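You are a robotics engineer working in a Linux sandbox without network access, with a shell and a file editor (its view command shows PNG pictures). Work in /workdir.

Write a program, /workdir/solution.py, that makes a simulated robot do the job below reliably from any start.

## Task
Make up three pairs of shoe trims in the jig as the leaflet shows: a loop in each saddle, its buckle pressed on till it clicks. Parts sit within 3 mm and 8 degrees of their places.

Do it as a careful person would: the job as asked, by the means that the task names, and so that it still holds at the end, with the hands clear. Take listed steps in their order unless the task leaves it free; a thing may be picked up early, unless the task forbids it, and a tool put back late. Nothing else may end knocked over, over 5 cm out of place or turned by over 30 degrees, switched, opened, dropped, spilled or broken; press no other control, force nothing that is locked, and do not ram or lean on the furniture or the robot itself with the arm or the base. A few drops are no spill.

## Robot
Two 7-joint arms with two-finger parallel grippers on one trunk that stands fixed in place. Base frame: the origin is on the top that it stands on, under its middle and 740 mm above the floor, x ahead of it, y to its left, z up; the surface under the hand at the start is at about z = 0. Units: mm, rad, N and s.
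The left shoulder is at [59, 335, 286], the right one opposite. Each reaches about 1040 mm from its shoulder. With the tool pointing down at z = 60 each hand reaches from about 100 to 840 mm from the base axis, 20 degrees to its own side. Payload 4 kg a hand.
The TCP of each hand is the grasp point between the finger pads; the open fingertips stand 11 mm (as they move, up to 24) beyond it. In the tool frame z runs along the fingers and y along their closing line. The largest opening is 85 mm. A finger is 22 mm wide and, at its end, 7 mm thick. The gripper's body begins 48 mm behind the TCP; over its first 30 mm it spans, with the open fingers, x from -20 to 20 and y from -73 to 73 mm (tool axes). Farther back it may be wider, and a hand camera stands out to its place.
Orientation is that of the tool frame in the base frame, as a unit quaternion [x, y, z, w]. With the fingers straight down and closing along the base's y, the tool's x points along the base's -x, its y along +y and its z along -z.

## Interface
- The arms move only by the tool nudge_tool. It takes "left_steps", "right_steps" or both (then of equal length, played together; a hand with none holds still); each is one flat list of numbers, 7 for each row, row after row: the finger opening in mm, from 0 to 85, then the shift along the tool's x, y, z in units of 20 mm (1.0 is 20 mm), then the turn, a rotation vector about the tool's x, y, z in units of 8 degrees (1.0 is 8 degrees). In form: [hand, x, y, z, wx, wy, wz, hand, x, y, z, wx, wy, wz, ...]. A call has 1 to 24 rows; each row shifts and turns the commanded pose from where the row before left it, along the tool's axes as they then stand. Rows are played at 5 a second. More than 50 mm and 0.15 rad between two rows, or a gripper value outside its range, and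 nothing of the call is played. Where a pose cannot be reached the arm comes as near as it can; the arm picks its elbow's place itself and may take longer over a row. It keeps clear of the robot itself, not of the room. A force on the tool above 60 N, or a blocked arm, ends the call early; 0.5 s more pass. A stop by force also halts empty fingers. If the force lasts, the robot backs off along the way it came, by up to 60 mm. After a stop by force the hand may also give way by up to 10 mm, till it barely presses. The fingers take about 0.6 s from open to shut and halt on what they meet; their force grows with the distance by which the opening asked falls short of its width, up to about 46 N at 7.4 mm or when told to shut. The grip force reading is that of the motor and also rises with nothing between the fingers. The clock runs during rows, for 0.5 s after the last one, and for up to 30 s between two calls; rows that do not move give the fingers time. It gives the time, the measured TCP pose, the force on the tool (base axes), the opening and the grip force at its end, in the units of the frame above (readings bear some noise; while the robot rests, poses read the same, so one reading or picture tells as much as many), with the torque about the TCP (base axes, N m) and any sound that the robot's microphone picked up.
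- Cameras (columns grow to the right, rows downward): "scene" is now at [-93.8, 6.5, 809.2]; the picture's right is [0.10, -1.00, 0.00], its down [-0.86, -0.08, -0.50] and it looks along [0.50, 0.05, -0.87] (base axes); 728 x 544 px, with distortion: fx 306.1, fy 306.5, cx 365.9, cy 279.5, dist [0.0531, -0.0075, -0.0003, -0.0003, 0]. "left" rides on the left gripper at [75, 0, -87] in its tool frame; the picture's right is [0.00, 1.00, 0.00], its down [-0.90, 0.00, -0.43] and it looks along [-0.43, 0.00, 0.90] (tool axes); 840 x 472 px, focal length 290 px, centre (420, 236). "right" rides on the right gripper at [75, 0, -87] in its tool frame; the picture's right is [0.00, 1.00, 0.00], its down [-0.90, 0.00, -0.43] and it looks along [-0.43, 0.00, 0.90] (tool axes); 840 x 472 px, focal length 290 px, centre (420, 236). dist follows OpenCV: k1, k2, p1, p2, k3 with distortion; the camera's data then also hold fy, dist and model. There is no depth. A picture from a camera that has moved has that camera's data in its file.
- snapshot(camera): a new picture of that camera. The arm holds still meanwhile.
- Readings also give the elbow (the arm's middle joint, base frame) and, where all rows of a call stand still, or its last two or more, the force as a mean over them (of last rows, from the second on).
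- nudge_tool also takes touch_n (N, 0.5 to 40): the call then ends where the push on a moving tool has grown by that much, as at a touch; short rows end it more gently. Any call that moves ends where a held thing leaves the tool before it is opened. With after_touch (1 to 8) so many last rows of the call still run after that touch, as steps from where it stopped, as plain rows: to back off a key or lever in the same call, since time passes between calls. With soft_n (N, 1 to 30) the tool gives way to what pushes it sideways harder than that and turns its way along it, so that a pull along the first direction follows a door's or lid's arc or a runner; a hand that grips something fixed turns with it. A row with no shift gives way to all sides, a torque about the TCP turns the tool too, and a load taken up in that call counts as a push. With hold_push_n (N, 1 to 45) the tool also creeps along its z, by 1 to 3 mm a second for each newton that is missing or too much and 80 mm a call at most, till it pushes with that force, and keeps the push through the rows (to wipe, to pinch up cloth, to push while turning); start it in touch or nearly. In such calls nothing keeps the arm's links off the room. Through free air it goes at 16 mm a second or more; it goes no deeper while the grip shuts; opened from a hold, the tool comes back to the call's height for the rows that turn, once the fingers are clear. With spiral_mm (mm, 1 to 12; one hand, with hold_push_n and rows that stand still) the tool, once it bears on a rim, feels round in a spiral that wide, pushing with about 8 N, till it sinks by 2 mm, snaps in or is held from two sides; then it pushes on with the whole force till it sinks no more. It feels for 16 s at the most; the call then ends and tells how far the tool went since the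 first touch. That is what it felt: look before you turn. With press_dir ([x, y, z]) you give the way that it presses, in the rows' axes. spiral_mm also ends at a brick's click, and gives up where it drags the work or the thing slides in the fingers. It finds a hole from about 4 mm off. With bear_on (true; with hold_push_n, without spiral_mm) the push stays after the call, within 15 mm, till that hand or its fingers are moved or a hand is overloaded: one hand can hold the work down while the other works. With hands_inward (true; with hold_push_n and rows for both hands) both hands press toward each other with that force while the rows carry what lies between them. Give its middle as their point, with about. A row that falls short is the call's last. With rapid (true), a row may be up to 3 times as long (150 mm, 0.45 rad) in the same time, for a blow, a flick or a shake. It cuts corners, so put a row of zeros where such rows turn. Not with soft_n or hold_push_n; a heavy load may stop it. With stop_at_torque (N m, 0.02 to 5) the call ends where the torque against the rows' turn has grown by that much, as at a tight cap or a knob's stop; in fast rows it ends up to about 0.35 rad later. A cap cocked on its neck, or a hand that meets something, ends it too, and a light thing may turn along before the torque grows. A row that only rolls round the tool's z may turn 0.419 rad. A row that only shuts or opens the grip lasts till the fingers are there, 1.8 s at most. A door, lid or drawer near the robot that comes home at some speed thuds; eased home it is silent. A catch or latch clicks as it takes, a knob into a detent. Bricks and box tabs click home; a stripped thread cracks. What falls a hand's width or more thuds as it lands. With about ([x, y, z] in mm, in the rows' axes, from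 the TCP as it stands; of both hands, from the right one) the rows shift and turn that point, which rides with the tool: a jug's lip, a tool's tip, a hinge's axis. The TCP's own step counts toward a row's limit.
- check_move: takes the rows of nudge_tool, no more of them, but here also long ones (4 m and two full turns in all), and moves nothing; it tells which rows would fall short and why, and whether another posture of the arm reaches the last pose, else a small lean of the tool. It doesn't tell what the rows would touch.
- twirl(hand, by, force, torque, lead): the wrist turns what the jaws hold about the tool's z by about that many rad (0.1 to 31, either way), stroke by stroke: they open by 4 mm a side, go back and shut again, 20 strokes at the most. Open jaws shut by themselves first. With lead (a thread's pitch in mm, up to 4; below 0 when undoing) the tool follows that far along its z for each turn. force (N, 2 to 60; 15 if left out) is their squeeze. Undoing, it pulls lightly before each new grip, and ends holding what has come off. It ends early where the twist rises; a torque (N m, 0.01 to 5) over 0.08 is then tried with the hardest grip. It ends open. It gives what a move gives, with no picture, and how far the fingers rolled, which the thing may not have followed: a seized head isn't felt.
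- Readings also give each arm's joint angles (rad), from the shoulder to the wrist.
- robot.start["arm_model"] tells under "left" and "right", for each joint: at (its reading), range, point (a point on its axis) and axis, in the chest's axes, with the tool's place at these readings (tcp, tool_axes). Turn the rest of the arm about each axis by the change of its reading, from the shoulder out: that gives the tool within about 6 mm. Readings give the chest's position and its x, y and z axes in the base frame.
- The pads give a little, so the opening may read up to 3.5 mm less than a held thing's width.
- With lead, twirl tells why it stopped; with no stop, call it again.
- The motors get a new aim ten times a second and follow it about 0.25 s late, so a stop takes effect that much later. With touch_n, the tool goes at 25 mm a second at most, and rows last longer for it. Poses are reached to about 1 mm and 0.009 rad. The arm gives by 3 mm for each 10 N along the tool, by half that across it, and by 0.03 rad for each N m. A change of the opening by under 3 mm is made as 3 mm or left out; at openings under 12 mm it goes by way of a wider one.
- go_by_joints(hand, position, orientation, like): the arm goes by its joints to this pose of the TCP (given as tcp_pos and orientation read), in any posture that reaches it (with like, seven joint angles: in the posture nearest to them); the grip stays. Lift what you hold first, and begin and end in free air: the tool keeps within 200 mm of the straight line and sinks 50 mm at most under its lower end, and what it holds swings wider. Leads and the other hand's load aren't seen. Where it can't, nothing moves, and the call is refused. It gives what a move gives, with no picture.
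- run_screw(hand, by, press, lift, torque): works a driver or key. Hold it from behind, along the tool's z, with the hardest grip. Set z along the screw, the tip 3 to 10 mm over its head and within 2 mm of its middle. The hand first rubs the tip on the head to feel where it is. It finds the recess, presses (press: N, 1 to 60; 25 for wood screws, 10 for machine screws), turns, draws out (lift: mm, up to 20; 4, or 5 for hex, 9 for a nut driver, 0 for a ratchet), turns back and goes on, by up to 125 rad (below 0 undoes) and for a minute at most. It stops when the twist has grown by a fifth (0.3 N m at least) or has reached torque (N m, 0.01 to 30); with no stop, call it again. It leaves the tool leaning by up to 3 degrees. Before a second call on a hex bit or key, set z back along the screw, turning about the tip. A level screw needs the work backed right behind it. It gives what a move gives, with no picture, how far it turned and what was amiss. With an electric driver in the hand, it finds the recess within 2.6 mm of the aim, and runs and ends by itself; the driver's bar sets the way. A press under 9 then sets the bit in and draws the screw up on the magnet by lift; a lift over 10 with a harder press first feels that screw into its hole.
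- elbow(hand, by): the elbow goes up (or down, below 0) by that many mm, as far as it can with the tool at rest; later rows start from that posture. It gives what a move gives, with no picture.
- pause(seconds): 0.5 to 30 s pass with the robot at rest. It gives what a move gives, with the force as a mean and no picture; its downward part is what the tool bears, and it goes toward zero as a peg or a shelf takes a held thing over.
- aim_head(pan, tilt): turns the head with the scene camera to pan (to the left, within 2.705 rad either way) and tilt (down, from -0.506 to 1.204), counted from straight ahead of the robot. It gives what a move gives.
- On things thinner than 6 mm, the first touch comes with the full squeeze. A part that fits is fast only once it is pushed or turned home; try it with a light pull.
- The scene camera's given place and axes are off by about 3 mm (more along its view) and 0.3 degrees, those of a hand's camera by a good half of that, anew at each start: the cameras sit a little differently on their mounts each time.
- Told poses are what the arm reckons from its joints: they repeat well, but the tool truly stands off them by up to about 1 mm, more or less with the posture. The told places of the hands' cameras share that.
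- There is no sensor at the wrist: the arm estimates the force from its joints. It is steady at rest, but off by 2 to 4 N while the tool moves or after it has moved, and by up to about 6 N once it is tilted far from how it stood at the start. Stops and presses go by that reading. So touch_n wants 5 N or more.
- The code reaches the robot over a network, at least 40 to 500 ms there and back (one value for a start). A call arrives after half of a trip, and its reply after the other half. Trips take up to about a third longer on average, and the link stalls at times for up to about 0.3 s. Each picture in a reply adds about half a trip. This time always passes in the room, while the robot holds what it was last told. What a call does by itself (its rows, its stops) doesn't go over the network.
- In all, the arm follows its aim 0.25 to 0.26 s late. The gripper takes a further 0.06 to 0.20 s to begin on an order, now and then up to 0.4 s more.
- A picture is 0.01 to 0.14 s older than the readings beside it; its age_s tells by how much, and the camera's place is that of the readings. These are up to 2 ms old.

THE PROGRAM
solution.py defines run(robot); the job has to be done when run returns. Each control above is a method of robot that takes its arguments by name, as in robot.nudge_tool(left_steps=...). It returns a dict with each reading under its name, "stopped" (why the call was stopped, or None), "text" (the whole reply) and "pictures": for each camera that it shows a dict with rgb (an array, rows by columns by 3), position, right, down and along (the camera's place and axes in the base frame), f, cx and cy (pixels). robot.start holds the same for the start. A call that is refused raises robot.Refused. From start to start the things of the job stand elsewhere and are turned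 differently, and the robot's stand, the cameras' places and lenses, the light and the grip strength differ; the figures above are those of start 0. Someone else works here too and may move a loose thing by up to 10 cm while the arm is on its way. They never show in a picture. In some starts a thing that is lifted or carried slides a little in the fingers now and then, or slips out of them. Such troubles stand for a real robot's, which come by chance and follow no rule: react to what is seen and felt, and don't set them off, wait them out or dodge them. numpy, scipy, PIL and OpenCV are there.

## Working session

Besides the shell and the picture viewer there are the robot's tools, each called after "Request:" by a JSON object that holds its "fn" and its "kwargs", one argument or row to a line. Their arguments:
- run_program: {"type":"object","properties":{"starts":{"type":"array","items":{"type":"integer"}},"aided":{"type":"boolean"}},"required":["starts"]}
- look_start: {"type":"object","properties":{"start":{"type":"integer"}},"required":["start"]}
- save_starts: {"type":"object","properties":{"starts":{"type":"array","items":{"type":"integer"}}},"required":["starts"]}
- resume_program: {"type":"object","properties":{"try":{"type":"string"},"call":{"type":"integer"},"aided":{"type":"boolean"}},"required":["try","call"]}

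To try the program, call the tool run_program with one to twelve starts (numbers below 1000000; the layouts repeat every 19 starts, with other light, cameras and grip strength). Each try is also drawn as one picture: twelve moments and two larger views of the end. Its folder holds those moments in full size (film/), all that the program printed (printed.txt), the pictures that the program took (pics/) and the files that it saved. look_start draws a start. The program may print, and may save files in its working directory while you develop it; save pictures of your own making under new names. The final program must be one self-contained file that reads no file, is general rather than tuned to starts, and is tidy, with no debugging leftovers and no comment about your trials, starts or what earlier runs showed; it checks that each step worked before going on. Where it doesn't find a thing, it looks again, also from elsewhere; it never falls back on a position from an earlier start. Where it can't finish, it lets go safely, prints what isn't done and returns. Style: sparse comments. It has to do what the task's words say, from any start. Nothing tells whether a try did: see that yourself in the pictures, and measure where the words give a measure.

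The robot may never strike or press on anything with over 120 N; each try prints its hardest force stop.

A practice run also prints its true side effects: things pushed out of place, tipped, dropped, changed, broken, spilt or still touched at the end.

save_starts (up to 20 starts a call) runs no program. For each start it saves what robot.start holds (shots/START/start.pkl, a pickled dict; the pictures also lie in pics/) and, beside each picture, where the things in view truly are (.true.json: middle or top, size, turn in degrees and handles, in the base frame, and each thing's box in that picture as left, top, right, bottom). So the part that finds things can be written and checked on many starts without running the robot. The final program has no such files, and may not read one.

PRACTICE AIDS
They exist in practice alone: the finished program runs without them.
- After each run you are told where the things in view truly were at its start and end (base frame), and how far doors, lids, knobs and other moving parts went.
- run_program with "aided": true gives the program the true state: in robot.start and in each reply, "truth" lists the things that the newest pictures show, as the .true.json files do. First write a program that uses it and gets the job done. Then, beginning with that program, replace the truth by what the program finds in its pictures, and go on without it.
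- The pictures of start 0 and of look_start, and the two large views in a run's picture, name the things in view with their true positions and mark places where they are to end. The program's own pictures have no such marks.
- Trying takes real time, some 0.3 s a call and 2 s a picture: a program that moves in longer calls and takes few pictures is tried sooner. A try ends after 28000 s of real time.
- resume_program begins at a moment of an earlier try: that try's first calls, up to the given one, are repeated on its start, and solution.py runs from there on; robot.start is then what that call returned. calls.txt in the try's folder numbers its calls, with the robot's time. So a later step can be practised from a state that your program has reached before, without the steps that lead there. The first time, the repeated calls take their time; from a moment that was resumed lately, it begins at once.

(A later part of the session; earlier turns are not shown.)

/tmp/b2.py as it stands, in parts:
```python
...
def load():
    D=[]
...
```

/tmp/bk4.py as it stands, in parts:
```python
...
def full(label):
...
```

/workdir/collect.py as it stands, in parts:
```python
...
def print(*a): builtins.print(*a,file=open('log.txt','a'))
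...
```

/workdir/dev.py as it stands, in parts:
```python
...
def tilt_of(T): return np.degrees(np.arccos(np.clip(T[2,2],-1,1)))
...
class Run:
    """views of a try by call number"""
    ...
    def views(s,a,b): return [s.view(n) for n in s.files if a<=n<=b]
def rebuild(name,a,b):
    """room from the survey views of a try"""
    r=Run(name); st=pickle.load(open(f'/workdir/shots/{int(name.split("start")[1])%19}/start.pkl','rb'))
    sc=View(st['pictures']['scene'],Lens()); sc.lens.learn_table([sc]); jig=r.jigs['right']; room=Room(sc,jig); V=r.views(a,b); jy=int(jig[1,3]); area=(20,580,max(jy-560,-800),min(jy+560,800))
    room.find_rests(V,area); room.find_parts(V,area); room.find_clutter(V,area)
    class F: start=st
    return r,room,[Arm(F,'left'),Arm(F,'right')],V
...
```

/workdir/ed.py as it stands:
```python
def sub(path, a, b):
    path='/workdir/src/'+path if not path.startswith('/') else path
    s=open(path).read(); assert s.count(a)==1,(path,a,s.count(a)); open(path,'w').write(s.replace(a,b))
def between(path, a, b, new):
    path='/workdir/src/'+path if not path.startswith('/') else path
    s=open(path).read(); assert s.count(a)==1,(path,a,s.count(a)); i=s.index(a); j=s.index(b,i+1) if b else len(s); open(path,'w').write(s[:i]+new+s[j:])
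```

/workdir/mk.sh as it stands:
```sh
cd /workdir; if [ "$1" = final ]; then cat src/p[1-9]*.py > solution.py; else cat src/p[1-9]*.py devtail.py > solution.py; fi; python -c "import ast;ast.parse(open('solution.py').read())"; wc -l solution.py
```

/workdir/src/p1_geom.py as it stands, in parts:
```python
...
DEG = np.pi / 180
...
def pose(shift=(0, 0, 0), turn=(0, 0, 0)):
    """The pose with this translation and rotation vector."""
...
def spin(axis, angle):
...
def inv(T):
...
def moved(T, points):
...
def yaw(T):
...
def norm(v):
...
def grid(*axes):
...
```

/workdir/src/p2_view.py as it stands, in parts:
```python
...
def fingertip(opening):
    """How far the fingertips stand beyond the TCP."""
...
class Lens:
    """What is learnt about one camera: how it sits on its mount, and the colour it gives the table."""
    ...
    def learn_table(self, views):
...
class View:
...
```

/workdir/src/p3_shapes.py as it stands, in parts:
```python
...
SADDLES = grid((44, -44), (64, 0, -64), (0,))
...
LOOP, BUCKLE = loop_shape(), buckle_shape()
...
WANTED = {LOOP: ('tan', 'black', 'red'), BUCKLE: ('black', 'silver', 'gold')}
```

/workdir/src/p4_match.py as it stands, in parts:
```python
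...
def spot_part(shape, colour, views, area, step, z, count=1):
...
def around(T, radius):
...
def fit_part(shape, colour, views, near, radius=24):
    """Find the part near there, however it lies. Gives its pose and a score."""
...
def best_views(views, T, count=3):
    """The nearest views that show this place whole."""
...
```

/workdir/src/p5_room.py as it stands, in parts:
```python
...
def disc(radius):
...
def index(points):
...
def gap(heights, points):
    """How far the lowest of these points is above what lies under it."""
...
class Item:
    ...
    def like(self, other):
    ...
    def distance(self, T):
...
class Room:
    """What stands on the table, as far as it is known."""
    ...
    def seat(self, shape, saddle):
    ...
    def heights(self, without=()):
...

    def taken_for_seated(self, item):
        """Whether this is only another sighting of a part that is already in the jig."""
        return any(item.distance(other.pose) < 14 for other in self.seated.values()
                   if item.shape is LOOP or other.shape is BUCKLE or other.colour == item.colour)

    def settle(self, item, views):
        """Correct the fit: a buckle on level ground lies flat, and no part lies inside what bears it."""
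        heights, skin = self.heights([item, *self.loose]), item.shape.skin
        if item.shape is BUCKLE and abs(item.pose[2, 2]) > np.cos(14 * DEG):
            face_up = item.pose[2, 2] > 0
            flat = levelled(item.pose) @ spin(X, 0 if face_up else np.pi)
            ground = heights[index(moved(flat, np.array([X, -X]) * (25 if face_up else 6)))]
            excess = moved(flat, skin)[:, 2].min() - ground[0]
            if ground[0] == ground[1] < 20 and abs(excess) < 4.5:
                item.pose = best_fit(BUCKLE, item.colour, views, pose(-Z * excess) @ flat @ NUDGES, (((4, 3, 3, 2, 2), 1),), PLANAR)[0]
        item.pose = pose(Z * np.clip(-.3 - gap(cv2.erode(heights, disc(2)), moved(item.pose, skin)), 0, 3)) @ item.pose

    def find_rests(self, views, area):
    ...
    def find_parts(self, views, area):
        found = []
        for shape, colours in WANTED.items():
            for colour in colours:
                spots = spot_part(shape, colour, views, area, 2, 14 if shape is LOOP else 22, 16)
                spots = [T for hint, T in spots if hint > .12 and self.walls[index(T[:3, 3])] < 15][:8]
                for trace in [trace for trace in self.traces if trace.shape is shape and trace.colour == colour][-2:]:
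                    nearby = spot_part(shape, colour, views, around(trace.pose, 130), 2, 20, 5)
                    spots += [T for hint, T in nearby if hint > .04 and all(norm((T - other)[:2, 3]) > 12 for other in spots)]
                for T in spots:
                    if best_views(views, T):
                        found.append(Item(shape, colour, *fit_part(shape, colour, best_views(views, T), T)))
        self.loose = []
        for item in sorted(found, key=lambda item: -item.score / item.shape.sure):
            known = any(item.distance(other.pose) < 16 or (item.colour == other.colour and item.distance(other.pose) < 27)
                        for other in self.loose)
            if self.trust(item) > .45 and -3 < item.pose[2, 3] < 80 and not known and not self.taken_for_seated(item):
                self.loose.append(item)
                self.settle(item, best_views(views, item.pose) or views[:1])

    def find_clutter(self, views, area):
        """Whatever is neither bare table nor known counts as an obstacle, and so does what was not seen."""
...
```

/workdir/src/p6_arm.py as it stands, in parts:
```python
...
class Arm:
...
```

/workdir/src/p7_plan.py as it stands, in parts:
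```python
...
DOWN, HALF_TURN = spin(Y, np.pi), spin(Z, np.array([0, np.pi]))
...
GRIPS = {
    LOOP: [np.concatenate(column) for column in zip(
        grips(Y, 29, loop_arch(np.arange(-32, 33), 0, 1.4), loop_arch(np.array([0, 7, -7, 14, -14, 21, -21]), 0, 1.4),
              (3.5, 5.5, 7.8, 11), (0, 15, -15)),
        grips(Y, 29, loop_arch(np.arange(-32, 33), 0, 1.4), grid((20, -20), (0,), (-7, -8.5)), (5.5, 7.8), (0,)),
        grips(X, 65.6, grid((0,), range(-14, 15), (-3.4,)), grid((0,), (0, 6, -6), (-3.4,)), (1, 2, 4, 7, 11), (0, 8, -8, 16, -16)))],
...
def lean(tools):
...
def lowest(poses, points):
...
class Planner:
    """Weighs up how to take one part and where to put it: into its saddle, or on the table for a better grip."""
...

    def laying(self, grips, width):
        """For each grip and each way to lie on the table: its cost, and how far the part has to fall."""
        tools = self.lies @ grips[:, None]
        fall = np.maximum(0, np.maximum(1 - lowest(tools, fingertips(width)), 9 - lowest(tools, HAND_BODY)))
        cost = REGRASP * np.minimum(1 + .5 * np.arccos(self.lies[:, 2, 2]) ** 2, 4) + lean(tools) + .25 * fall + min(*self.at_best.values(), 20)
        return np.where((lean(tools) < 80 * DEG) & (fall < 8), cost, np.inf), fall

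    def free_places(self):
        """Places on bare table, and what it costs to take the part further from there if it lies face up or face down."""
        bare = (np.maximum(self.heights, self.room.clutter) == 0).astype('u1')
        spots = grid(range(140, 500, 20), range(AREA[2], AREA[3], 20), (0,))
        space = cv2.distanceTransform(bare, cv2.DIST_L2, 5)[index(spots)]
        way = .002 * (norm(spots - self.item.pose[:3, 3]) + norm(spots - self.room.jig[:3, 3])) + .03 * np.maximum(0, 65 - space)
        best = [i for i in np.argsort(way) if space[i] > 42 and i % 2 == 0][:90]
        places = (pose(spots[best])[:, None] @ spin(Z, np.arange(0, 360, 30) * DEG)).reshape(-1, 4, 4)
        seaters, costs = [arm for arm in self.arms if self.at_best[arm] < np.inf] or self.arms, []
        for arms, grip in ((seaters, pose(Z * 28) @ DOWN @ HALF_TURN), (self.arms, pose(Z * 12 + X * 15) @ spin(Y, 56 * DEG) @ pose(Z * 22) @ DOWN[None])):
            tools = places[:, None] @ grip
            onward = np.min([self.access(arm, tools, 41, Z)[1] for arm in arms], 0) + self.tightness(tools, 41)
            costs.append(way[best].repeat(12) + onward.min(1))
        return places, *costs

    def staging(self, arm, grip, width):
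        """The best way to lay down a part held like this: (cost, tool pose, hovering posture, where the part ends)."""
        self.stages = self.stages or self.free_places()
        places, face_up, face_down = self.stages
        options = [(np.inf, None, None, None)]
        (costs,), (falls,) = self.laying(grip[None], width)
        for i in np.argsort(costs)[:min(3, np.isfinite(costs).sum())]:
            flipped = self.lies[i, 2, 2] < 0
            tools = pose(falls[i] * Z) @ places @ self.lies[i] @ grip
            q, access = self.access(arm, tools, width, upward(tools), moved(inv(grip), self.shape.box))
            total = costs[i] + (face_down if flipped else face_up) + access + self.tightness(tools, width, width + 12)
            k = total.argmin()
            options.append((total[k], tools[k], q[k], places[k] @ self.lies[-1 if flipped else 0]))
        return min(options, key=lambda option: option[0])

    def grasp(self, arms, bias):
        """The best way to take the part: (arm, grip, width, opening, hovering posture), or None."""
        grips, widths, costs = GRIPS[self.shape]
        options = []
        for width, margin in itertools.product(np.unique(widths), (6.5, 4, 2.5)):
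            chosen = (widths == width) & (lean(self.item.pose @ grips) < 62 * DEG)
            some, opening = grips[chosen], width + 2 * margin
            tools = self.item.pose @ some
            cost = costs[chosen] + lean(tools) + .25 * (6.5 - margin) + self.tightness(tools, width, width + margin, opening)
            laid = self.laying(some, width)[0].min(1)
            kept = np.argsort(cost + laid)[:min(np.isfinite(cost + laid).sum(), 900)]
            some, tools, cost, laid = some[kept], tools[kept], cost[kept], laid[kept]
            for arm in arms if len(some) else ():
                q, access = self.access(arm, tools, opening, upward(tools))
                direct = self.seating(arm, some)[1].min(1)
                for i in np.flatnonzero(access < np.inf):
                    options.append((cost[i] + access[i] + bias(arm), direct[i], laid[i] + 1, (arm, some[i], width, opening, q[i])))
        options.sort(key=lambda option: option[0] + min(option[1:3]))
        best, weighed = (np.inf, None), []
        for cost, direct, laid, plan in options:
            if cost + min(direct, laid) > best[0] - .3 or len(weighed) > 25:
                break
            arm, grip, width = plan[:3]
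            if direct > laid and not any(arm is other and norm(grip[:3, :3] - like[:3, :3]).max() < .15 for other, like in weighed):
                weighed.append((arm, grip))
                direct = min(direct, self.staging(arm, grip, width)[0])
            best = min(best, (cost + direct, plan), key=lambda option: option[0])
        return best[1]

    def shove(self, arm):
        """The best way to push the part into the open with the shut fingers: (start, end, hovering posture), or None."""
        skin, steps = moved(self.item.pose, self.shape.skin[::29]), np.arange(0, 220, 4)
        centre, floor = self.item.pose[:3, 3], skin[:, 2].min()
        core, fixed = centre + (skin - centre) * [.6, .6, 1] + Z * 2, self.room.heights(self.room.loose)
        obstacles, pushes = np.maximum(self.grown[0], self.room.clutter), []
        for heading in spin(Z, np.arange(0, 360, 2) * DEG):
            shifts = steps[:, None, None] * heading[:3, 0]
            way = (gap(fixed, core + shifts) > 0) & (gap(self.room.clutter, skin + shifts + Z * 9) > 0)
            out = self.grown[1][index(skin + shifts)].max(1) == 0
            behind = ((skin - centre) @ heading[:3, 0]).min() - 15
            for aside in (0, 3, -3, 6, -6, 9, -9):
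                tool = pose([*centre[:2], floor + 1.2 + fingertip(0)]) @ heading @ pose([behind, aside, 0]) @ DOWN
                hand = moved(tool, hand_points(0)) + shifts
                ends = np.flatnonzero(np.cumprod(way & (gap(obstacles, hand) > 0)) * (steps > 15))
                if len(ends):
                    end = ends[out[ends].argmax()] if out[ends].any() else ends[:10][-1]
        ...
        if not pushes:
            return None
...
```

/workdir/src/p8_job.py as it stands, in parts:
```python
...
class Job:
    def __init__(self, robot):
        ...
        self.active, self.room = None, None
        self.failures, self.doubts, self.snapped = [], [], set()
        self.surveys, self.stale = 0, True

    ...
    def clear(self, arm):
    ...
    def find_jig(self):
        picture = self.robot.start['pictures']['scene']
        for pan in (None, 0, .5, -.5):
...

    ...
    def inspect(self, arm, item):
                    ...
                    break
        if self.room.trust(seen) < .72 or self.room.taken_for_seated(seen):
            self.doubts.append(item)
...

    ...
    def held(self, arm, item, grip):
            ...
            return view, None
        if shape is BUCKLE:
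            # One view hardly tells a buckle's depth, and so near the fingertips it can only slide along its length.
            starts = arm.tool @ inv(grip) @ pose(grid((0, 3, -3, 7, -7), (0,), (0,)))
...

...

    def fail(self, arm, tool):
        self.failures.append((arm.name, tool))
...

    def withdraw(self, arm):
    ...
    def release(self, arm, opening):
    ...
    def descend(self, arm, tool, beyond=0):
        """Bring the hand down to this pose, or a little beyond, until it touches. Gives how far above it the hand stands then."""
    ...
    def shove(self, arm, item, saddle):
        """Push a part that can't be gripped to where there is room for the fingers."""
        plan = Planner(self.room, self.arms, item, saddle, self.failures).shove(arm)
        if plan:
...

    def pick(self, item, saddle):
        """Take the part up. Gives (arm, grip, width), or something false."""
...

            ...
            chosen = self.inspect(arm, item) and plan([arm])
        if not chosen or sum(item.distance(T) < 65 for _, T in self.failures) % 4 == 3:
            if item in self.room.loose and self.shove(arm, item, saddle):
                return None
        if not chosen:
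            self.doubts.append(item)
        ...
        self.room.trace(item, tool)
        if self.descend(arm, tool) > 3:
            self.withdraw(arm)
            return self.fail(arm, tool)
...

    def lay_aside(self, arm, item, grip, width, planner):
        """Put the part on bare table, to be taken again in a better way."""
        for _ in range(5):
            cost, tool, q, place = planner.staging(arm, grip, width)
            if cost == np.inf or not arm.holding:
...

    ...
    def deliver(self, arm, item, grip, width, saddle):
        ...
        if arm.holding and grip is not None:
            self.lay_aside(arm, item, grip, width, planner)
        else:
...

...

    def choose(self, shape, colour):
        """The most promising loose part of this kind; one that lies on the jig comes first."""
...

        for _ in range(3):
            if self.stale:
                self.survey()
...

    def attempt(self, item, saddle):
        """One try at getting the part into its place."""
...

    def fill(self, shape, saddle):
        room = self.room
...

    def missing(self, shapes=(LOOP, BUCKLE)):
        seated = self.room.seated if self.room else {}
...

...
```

```bash
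cd /workdir && python - <<'E'
from ed import *
# room
sub('p5_room.py','''    def taken_for_seated(self, item):
        """Whether this is only another sighting of a part that is already in the jig."""
        return any(item.distance(other.pose) < 14 for other in self.seated.values()
                   if item.shape is LOOP or other.shape is BUCKLE or other.colour == item.colour)
''','''    def waiting(self, shape, colour):
        """The saddles that still wait for such a part."""
        return [saddle for saddle in range(len(SADDLES)) if WANTED[shape][saddle % 3] == colour and (shape, saddle) not in self.seated]

    def in_the_way(self, item, shape, saddle):
        skin = moved(inv(self.seat(shape, saddle)) @ item.pose, item.shape.skin)
        return ((abs(skin[:, :2]) < (36, 30)).all(1) & (skin[:, 2] > -7)).any()

    def phantom(self, item):
        """Whether this sighting must be of something else: of the jig, or of a part that is already in it."""
        solid = cv2.erode(self.heights([item, *self.loose]), disc(5))
        return gap(solid, moved(item.pose, item.shape.skin)) < -9 or any(
            item.distance(other.pose) < 14 for other in self.seated.values()
            if item.shape is LOOP or other.shape is BUCKLE or other.colour == item.colour)
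''')
between('p5_room.py',"        found = []\n        for shape, colours","        self.loose = []",'''        found = []
        for shape, colour in [(shape, colour) for shape in WANTED for colour in WANTED[shape] if self.waiting(shape, colour)]:
            spots = spot_part(shape, colour, views, area, 2, 14 if shape is LOOP else 22, 16)
            spots = [T for hint, T in spots if hint > .12 and self.walls[index(T[:3, 3])] < 15][:8]
            for trace in [trace for trace in self.traces if trace.shape is shape and trace.colour == colour][-2:]:
                nearby = spot_part(shape, colour, views, around(trace.pose, 130), 2, 20, 5)
                spots += [T for hint, T in nearby if hint > .04 and all(norm((T - other)[:2, 3]) > 12 for other in spots)]
            found += [Item(shape, colour, *fit_part(shape, colour, best_views(views, T), T)) for T in spots if best_views(views, T)]
''')
sub('p5_room.py',"not self.taken_for_seated(item)","not self.phantom(item)")
sub('p8_job.py',"self.room.taken_for_seated(seen)","self.room.phantom(seen)")
# planner
sub('p7_plan.py','''    def laying(self, grips, width):''','''    def laying(self, grips, width, slack=0):''')
sub('p7_plan.py',"np.where((lean(tools) < 80 * DEG) & (fall < 8), cost, np.inf), fall","np.where((lean(tools) < (80 + slack) * DEG) & (fall < 8 + slack), cost, np.inf), fall")
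sub('p7_plan.py',"def staging(self, arm, grip, width):","def staging(self, arm, grip, width, slack=0):")
sub('p7_plan.py',"self.laying(grip[None], width)","self.laying(grip[None], width, slack)")
sub('p7_plan.py',"        best = [i for i in np.argsort(way)","""        way += sum(2.5 * np.exp(-(norm((spots - trace.pose[:3, 3])[:, :2]) / 60) ** 2) for trace in self.room.traces[:-1] if trace.like(self.item))
        best = [i for i in np.argsort(way)""")
sub('p7_plan.py','''    def grasp(self, arms, bias):
        """The best way to take the part: (arm, grip, width, opening, hovering posture), or None."""
        grips, widths, costs = GRIPS[self.shape]
''','''    def grips(self):
        """The usual grips; for a buckle that has tumbled between two saddles also lengthwise ones in line with the jig."""
        T, jig = self.item.pose, self.room.jig
        if self.shape is LOOP or T[2, 2] > .9 or abs(T[:3, 0] @ jig[:3, 0]) < .9 or self.item.distance(jig) > 125:
            return GRIPS[self.shape]
        g = grid((0,), range(-8, 9), (-.5, 1, 2.5, 5), (90 * DEG, -90 * DEG))
        middle = pose([*T[:2, 3], lowest(T, BUCKLE.skin) + fingertip(55.2)], Z * yaw(jig))
        extra = inv(T) @ middle @ pose(g[:, :3], g[:, 3:] * Z) @ DOWN, np.full(len(g), 55.2), 2 + .2 * abs(g[:, 1]) + .5 * g[:, 2]
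        return [np.concatenate(column) for column in zip(GRIPS[BUCKLE], extra)]

    def grasp(self, arms, bias):
        """The best way to take the part: (arm, grip, width, opening, hovering posture), or None."""
        grips, widths, costs = self.grips()
''')
sub('p7_plan.py',"        for heading in spin(Z, np.arange(0, 360, 2) * DEG):","""        if not self.grown[1][index(centre + (skin - centre) * 1.5)].any():
            return None
        for heading in spin(Z, np.arange(0, 360, 2) * DEG):""")
# job
sub('p8_job.py',"self.failures, self.doubts, self.snapped = [], [], set()","self.failures, self.misses, self.doubts, self.snapped = [], [], [], set()")
sub('p8_job.py',"""        if shape is BUCKLE:
            # One view""","""        if shape is BUCKLE and lean(grip) > 45 * DEG:
            return view, grip
        if shape is BUCKLE:
            # One view""")
sub('p8_job.py',"""        if not chosen or sum(item.distance(T) < 65 for _, T in self.failures) % 4 == 3:
            if item in self.room.loose and self.shove(arm, item, saddle):
                return None
""","""        if not chosen or sum(item.distance(T) < 25 for T in self.misses) % 3 == 2:
            self.misses.append(item.pose)
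            if item in self.room.loose and self.shove(arm, item, saddle):
                return None
""")
between('p8_job.py',"        if self.descend(arm, tool) > 3:\n","    def lay_aside",'''        if self.descend(arm, tool) < 3:
            grip = inv(item.pose) @ arm.tool
            arm.grip(width - (12 if item.shape is BUCKLE else 6 if width < 40 else 9))
            if arm.holding and width - 8 < arm.width < width + 2:
                arm.load = moved(inv(grip), item.shape.box)
                self.withdraw(arm)
                return arm, grip, width
        self.release(arm, opening)
        self.misses.append(item.pose)
        return self.fail(arm, tool)

''')
sub('p8_job.py','''    def lay_aside(self, arm, item, grip, width, planner):
        """Put the part on bare table, to be taken again in a better way."""
        for _ in range(5):
            cost, tool, q, place = planner.staging(arm, grip, width)''','''    def lay_aside(self, arm, item, grip, width, saddle):
        """Put the part on bare table, to be taken again in a better way."""
        planner = self.planner(item, saddle)
        for _ in range(5):
            cost, tool, q, place = planner.staging(arm, grip, width, slack=5)''')
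sub('p8_job.py',"self.lay_aside(arm, item, grip, width, planner)","self.lay_aside(arm, item, grip, width, saddle)")
s=open('/workdir/src/p8_job.py').read().replace("Planner(self.room, self.arms, item, saddle, self.failures)","self.planner(item, saddle)")
s=s.replace('''    def fail(self, arm, tool):''','''    def planner(self, item, saddle):
        return Planner(self.room, self.arms, item, saddle, self.failures)

    def fail(self, arm, tool):''')
open('/workdir/src/p8_job.py','w').write(s)
between('p8_job.py',"    def choose(self","        for _ in range(3):\n            if self.stale",'''    def doubted(self, item):
        return sum(other.shape is item.shape and item.distance(other.pose) < 20 for other in self.doubts)

    def choose(self, shape, colour):
        """The most promising loose part of this kind; one that lies on the jig comes first."""
        def promise(item):
            on_jig = item.score > .8 * shape.sure and item.distance(self.room.jig) < 115
            return min(item.score / shape.sure, 1) + .002 * item.pose[2, 3] - .2 * self.doubted(item) + .4 * on_jig

''')
between('p8_job.py',"    def fill(self","    def missing",'''    def clear_away(self, item):
        """Take a part off the jig, where it hinders another."""
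        saddle = (self.room.waiting(item.shape, item.colour) or [0])[0]
        taken = self.pick(item, saddle)
        if taken:
            self.lay_aside(taken[0], item, *taken[1:], saddle)
            self.room.trace(item, taken[0].tool)

    def fill(self, shape, saddle):
        room = self.room
        for _ in range(14):
            item = self.choose(shape, WANTED[shape][saddle % 3])
            if item is None or (shape is BUCKLE and (LOOP, saddle) not in room.seated):
                return
            hindrances = [other for other in room.loose
                          if other is not item and room.in_the_way(other, shape, saddle) and self.doubted(other) < 3]
            known = len(room.traces)
            if hindrances:
                self.clear_away(hindrances[0])
            elif min(self.planner(item, saddle).at_best.values()) == np.inf:
                return
            elif self.attempt(item, saddle):
                room.loose.remove(item)
                room.seated[shape, saddle] = item
                del room.traces[known:]
                self.failures.clear()
                return

''')
E
cat > /tmp/t4.py <<'E'
exec(open('/workdir/dev.py').read())
def test(name,a,b,loops,buckles,traces):
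    r=Run(name); st=pickle.load(open(f'/workdir/shots/{int(name.split("start")[1])%19}/start.pkl','rb'))
    sc=View(st['pictures']['scene'],Lens()); sc.lens.learn_table([sc]); jig=r.jigs['right']; room=Room(sc,jig); V=r.views(a,b); jy=int(jig[1,3]); area=(20,580,max(jy-560,-800),min(jy+560,800))
    for sh,ks in((LOOP,loops),(BUCKLE,buckles)):
        for k in ks: room.seated[sh,k]=Item(sh,WANTED[sh][k%3],room.seat(sh,k))
    for sh,c in traces: room.trace(Item(sh,c,None),jig)
    room.waiting=lambda *a:True
    ph=room.phantom
    def f(item):
        if item.distance(jig)<140: print('   ',item.colour,item.shape.name,'%.2f'%item.score,(inv(jig)@item.pose)[:3,3],'t%.0f'%tilt_of(item.pose),'gap %.1f'%gap(cv2.erode(room.heights([item,*room.loose]),disc(5)),moved(item.pose,item.shape.skin)),ph(item))
        return ph(item)
    room.phantom=f
    t0=time.time(); room.find_rests(V,area); room.find_parts(V,area); room.find_clutter(V,area); print(name,time.time()-t0)
    class F: start=st
    arms=[Arm(F,'left'),Arm(F,'right')]
    for it in room.loose:
        if it.distance(jig)<120:
            P=Planner(room,arms,it,WANTED[it.shape].index(it.colour)+3,[]); p=P.grasp(arms,lambda a:0)
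            print(' plan',it.colour,it.shape.name,(inv(jig)@it.pose)[:3,3],tilt_of(it.pose).round(),p and (p[0].name,p[2],p[3],lean(it.pose@p[1])/DEG,(inv(jig)@it.pose@p[1])[:3,3]),[k for k in range(6) if room.in_the_way(it,BUCKLE,k)])
test('028_start2',515,546,range(6),[],[(BUCKLE,'black'),(LOOP,'black')])
test('028_start13',1175,1199,range(6),[0,1,2,3],[(BUCKLE,'black'),(LOOP,'black'),(BUCKLE,'silver')])
test('028_start16',725,756,range(6),[],[(BUCKLE,'black'),(LOOP,'black'),(BUCKLE,'silver')])
test('028_start9',955,985,range(6),[0,2],[(BUCKLE,'black'),(LOOP,'black'),(BUCKLE,'silver')])
test('028_start6',830,855,range(6),[0,1],[(BUCKLE,'black'),(LOOP,'black'),(BUCKLE,'silver')])
E
python /tmp/t4.py
```

```text
    red loop 0.95 [-44.4  -65.1   32.12] t0 gap -4.5 True
    red loop 0.93 [-43.25 -67.44  29.3 ] t2 gap -8.3 True
    red loop 0.93 [-44.73 -64.35  32.99] t0 gap -3.7 True
    red loop 0.84 [ 44.01 -64.08  32.68] t3 gap -5.3 True
    red loop 0.82 [-44.86 -63.89  33.5 ] t0 gap -3.3 True
    black loop 0.80 [44.78 -0.31 30.86] t1 gap -6.2 True
    black loop 0.76 [-44.87  -0.35  33.68] t2 gap -3.2 True
    black loop 0.75 [-44.89  -0.31  33.76] t1 gap -2.8 True
    tan loop 0.73 [44.22 62.75 32.51] t1 gap -4.2 True
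    tan loop 0.73 [44.22 62.75 32.5 ] t1 gap -4.2 True
    tan loop 0.72 [-44.6   62.31  31.72] t1 gap -4.8 True
    tan loop 0.70 [-44.29  62.31  32.55] t1 gap -4.8 True
    tan loop 0.70 [43.13 63.04 34.65] t4 gap -3.2 True
    red loop 0.69 [ 42.74 -64.03  32.75] t1 gap -3.6 True
    red loop 0.68 [ 42.76 -64.04  32.74] t1 gap -3.4 True
    red loop 0.64 [ 44.77 -64.9   30.21] t1 gap -7.1 True
    black buckle 0.43 [52.16 32.32 18.54] t166 gap -0.5 False
    black loop 0.57 [42.99 -1.22 32.71] t1 gap -3.9 True
    black loop 0.53 [43.27 -0.28 32.14] t7 gap -8.1 True
    black loop 0.52 [43.01 -0.86 33.4 ] t4 gap -4.6 True
    black loop 0.52 [46.43 -0.14 32.43] t6 gap -8.6 True
    black buckle 0.27 [-51.44  -4.6   29.56] t15 gap -10.5 True
    black loop 0.27 [-29.97  -0.33  30.96] t19 gap -2.0 False
    black buckle 0.17 [24.3  -1.21 35.76] t11 gap -2.6 False
    black buckle 0.17 [51.54 -1.51 34.59] t163 gap -9.6 True
028_start2 16.389689922332764
 plan black buckle [52.16 32.32 18.7 ] 166.0 ('right', np.float64(55.2), np.float64(68.2), np.float64(0.0), array([52.16, 32.32, 32.55])) []
 plan black loop [-29.97  -0.33  33.96] 19.0 ('left', np.float64(29.0), np.float64(42.0), np.float64(18.52530564115186), array([-29.54,  -0.21,  57.29])) [4]
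 plan black buckle [24.3  -1.21 38.42] 11.0 ('left', np.float64(29.0), np.float64(42.0), np.float64(11.051939180845478), array([20.5 ,  0.42, 59.62])) [1]
    black buckle 0.62 [-44.26  64.83  35.41] t0 gap -6.2 True
    red loop 0.87 [-44.9  -63.47  31.61] t1 gap -5.5 True
    red loop 0.87 [-44.89 -63.47  31.61] t1 gap -5.5 True
    silver buckle 0.55 [44.45 -0.04 38.8 ] t0 gap -2.8 True
    gold buckle 0.54 [ 44.52 -64.28  38.11] t0 gap -3.5 True
    gold buckle 0.54 [ 44.5  -64.28  38.1 ] t0 gap -3.6 True
    red loop 0.77 [-43.05 -63.97  31.73] t1 gap -5.0 True
    silver buckle 0.51 [44.6   1.2  36.52] t0 gap -5.1 True
    black loop 0.73 [-42.8    1.22  30.85] t1 gap -5.8 True
    black loop 0.66 [-45.04   0.78  31.42] t4 gap -6.6 True
    red loop 0.66 [-45.12 -62.51  31.25] t1 gap -5.7 True
    red loop 0.65 [-45.12 -62.52  31.25] t1 gap -5.7 True
    silver buckle 0.44 [44.71  0.82 37.18] t0 gap -4.5 True
    silver buckle 0.30 [ 43.82 -30.41  17.54] t0 gap 0.9 False
    black buckle 0.28 [50.88 -1.46 37.39] t133 gap -17.1 True
    black buckle 0.24 [ 28.5  -10.42  23.32] t0 gap -19.4 True
    black loop 0.33 [32.48  1.01 34.57] t175 gap -13.3 True
    black loop 0.31 [-18.83   0.29  25.29] t30 gap -8.6 False
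    black loop 0.28 [38.14 -1.06 29.64] t169 gap -19.3 True
    black buckle 0.19 [-53.45   1.05  33.95] t0 gap -5.9 True
    silver buckle 0.16 [ 49.38 -13.52  42.48] t0 gap -3.1 False
028_start13 19.390166521072388
 plan silver buckle [ 43.69 -30.37  16.65] 0.0 None []
 plan black loop [-18.83   0.29  28.29] 30.0 ('right', np.float64(29.0), np.float64(42.0), np.float64(41.924081260816216), array([-16.  ,   0.84,  52.95])) [4]
 plan silver buckle [ 49.38 -13.52  45.48] 0.0 ('right', np.float64(29.0), np.float64(42.0), np.float64(1.2074182697257333e-06), array([ 49.38, -13.52,  66.28])) [1, 2]
    tan loop 0.85 [-42.09  63.24  32.65] t1 gap -4.5 True
    tan loop 0.85 [-42.09  63.24  32.65] t1 gap -4.5 True
    red loop 0.77 [-44.64 -64.4   32.31] t2 gap -5.1 True
    red loop 0.77 [-44.64 -64.4   32.3 ] t2 gap -5.1 True
    tan loop 0.74 [-43.41  63.22  33.78] t4 gap -4.8 True
    black loop 0.69 [-44.11  -0.31  32.18] t3 gap -5.9 True
    black loop 0.68 [-44.44  -0.3   32.3 ] t2 gap -5.0 True
    red loop 0.67 [-41.45 -64.81  30.91] t2 gap -5.9 True
    red loop 0.65 [ 44.68 -64.59  31.73] t1 gap -5.3 True
    red loop 0.65 [ 44.67 -64.6   31.76] t1 gap -5.2 True
    red loop 0.64 [ 44.91 -64.56  31.6 ] t1 gap -5.5 True
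    red loop 0.64 [ 44.92 -64.56  31.58] t1 gap -5.5 True
    red loop 0.60 [-44.4  -64.14  32.5 ] t2 gap -5.1 True
    black loop 0.52 [45.92 -0.96 32.17] t2 gap -4.4 True
    black loop 0.47 [45.1  -0.86 32.18] t1 gap -4.3 True
    black loop 0.44 [47.25 -0.56 31.96] t4 gap -8.3 True
    black buckle 0.25 [54.5  37.26 21.18] t149 gap -11.6 True
    black buckle 0.24 [36.64 -0.58 36.97] t172 gap -4.5 True
    black buckle 0.21 [-46.7   -0.16  37.51] t0 gap -0.4 True
    black buckle 0.20 [-34.41  -0.97  32.12] t15 gap -10.4 True
    black buckle 0.17 [66.35  0.15 33.42] t21 gap -0.1 False
    black loop 0.24 [-30.95   0.25  30.55] t12 gap -5.3 True
    silver buckle 0.15 [-88.87  18.54  20.76] t40 gap -3.1 False
    silver buckle 0.15 [-99.96  35.01   3.05] t92 gap -23.6 True
    silver buckle 0.14 [54.56 37.32 20.91] t150 gap -12.1 True
028_start16 21.4037823677063
 plan black buckle [66.35  0.15 34.59] 21.0 ('right', np.float64(55.2), np.float64(68.2), np.float64(21.218597853538274), array([70.43,  0.59, 45.17])) [1]
 plan silver buckle [-88.87  18.54  23.55] 40.0 None [3, 4]
    gold buckle 0.65 [ 44.74 -63.98  38.08] t0 gap -3.6 True
    gold buckle 0.65 [ 44.75 -63.97  38.11] t0 gap -3.5 True
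    black buckle 0.65 [44.95 63.3  38.56] t0 gap -3.1 True
    black loop 0.87 [46.31 -0.9  33.82] t3 gap -2.7 True
    black loop 0.87 [46.31 -0.89 33.81] t3 gap -2.7 True
    tan loop 0.84 [-43.77  62.    32.75] t1 gap -3.9 True
    tan loop 0.71 [-44.61  62.64  31.5 ] t3 gap -5.8 True
    tan loop 0.71 [-44.61  62.65  31.5 ] t3 gap -5.8 True
    red loop 0.63 [-43.89 -63.93  32.53] t1 gap -4.7 True
    black loop 0.62 [-41.82  -1.67  32.56] t4 gap -5.1 True
    red loop 0.60 [-43.78 -63.93  32.56] t1 gap -4.7 True
    red loop 0.59 [-43.77 -63.93  32.57] t1 gap -4.7 True
    red loop 0.59 [-43.77 -63.93  32.56] t1 gap -4.7 True
    black buckle 0.27 [ -3.02 -47.05  16.02] t17 gap -25.5 True
    silver buckle 0.23 [-0.87 69.2  28.48] t27 gap -5.5 False
    black buckle 0.20 [37.41  0.71 32.34] t156 gap -14.0 True
    black buckle 0.18 [51.97  0.05 35.42] t13 gap -9.4 True
    black buckle 0.17 [55.3  -0.67 36.76] t0 gap -3.6 True
    black buckle 0.17 [-62.7   -0.5   31.77] t31 gap -5.9 False
    black loop 0.19 [ -1.32 -47.26  10.56] t30 gap -33.1 True
    black buckle 0.12 [-32.78  -1.52  35.12] t0 gap -5.2 True
    black loop 0.17 [-2.62 -1.43 36.36] t171 gap -1.5 False
028_start9 21.33285880088806
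 plan silver buckle [-0.87 69.2  31.48] 27.0 ('left', np.float64(55.2), np.float64(68.2), np.float64(3.4445366567082014), array([-0.33, 69.3 , 43.14])) [0, 3]
 plan black buckle [-62.7   -0.5   34.77] 31.0 None [4]
 plan black loop [-2.62 -1.43 38.95] 171.0 ('right', np.float64(29.0), np.float64(42.0), np.float64(38.48280759594136), array([-31.64,  -4.4 ,  59.63])) [1, 4]
    red loop 0.75 [-44.27 -64.6   31.43] t2 gap -5.9 True
    red loop 0.74 [-44.26 -64.6   31.43] t2 gap -5.9 True
    silver buckle 0.48 [43.14 -0.83 37.96] t3 gap -4.1 True
    black buckle 0.45 [-54.58  63.81  40.38] t15 gap 0.4 False
    red loop 0.63 [ 43.49 -65.01  31.46] t2 gap -6.2 True
    silver buckle 0.41 [43.03 -0.65 38.16] t0 gap -3.5 True
    silver buckle 0.41 [42.99 -0.64 38.1 ] t0 gap -3.5 True
    black loop 0.58 [-45.06  -1.16  30.77] t1 gap -6.4 True
    red loop 0.57 [ 43.58 -65.    31.45] t2 gap -5.9 True
    red loop 0.52 [-43.7  -66.08  32.85] t0 gap -3.8 True
    red loop 0.50 [-43.76 -66.09  32.88] t0 gap -4.0 True
    black buckle 0.33 [42.66 64.4  36.14] t0 gap -5.5 True
    red loop 0.47 [ 43.63 -65.93  29.08] t3 gap -8.5 True
    red loop 0.47 [ 43.65 -65.95  29.03] t3 gap -8.5 True
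    black loop 0.45 [-46.04  -0.48  30.25] t13 gap -13.8 True
    tan loop 0.31 [42.07 63.98 29.17] t4 gap -9.5 True
    black buckle 0.20 [-53.57  -0.12  32.91] t0 gap -6.9 True
    black loop 0.28 [-32.67  -1.23  29.41] t9 gap -6.9 True
    silver buckle 0.17 [-74.23 -63.9   15.49] t104 gap -29.9 True
    black buckle 0.16 [35.37 -1.45 33.62] t0 gap -9.7 True
    black buckle 0.15 [-38.65  -0.89  33.98] t0 gap -4.7 True
    black loop 0.22 [-7.55 -0.64 29.84] t170 gap -11.7 True
    black loop 0.19 [40.02 -3.61 26.03] t44 gap -27.3 True
028_start6 17.796191215515137
 plan black buckle [-54.58  63.81  40.38] 15.0 ('right', np.float64(29.0), np.float64(42.0), np.float64(15.183585193862028), array([-56.55,  69.11,  61.22])) [3]
```

```bash
cd /workdir && python - <<'E'
from ed import *
between('p5_room.py',"    def phantom(self","    def settle",'''    def phantom(self, item):
        """Whether this is only another sighting of a part that is already in the jig."""
        for other in self.seated.values():
            alike, over = other.colour == item.colour, (abs((inv(other.pose) @ item.pose)[:2, 3]) < (45, 12)).all()
            if item.distance(other.pose) < 14 and (alike or item.shape is LOOP or other.shape is BUCKLE):
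                return True
            if alike and over and item.score < .7 * item.shape.sure:
                return True
        return False

''')
sub('p7_plan.py',"self.shape is LOOP or T[2, 2] > .9 or abs","self.shape is LOOP or abs")
E
sed -i 's/^LIMIT, CHAOS = .*/LIMIT, CHAOS = 2800, .3/' devtail.py; sed -n '/def pick/,/def lay_aside/p' src/p8_job.py; sh mk.sh; python -m pyflakes solution.py 2>&1 | head
```

```text
    def pick(self, item, saddle):
        """Take the part up. Gives (arm, grip, width), or something false."""
        def plan(arms):
            return self.planner(item, saddle).grasp(arms, lambda arm: .3 * (arm is not self.active))

        arm = (plan(self.arms) or [self.nearer(item.pose[:3, 3])])[0]
        if not self.inspect(arm, item):
            return None
        chosen = plan(self.arms)
        if chosen and chosen[0] is not arm:
            arm = chosen[0]
            chosen = self.inspect(arm, item) and plan([arm])
        if not chosen or sum(item.distance(T) < 25 for T in self.misses) % 3 == 2:
            self.misses.append(item.pose)
            if item in self.room.loose and self.shove(arm, item, saddle):
                return None
        if not chosen:
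            self.doubts.append(item)
            return None
        _, grip, width, opening, q = chosen
        tool = item.pose @ grip
        self.use(arm).grip(opening)
        if not arm.swing(q, self.clear(arm)) or not arm.can_slide(tool):
            return self.fail(arm, tool)
        T, score = best_fit(item.shape, item.colour, [arm.view()], item.pose @ NUDGES, (((4, 3, 2, 2), 1),), PLANAR)
        if score < .35 * min(item.score, item.shape.sure) or item.distance(T) > 3.5:
            return self.fail(arm, tool)
        self.room.trace(item, tool)
        if self.descend(arm, tool) < 3:
            grip = inv(item.pose) @ arm.tool
            arm.grip(width - (12 if item.shape is BUCKLE else 6 if width < 40 else 9))
            if arm.holding and width - 8 < arm.width < width + 2:
                arm.load = moved(inv(grip), item.shape.box)
                self.withdraw(arm)
                return arm, grip, width
        self.release(arm, opening)
        self.misses.append(item.pose)
        return self.fail(arm, tool)

    def lay_aside(self, arm, item, grip, width, saddle):
1686 solution.py
python3.13: No module named pyflakes
```

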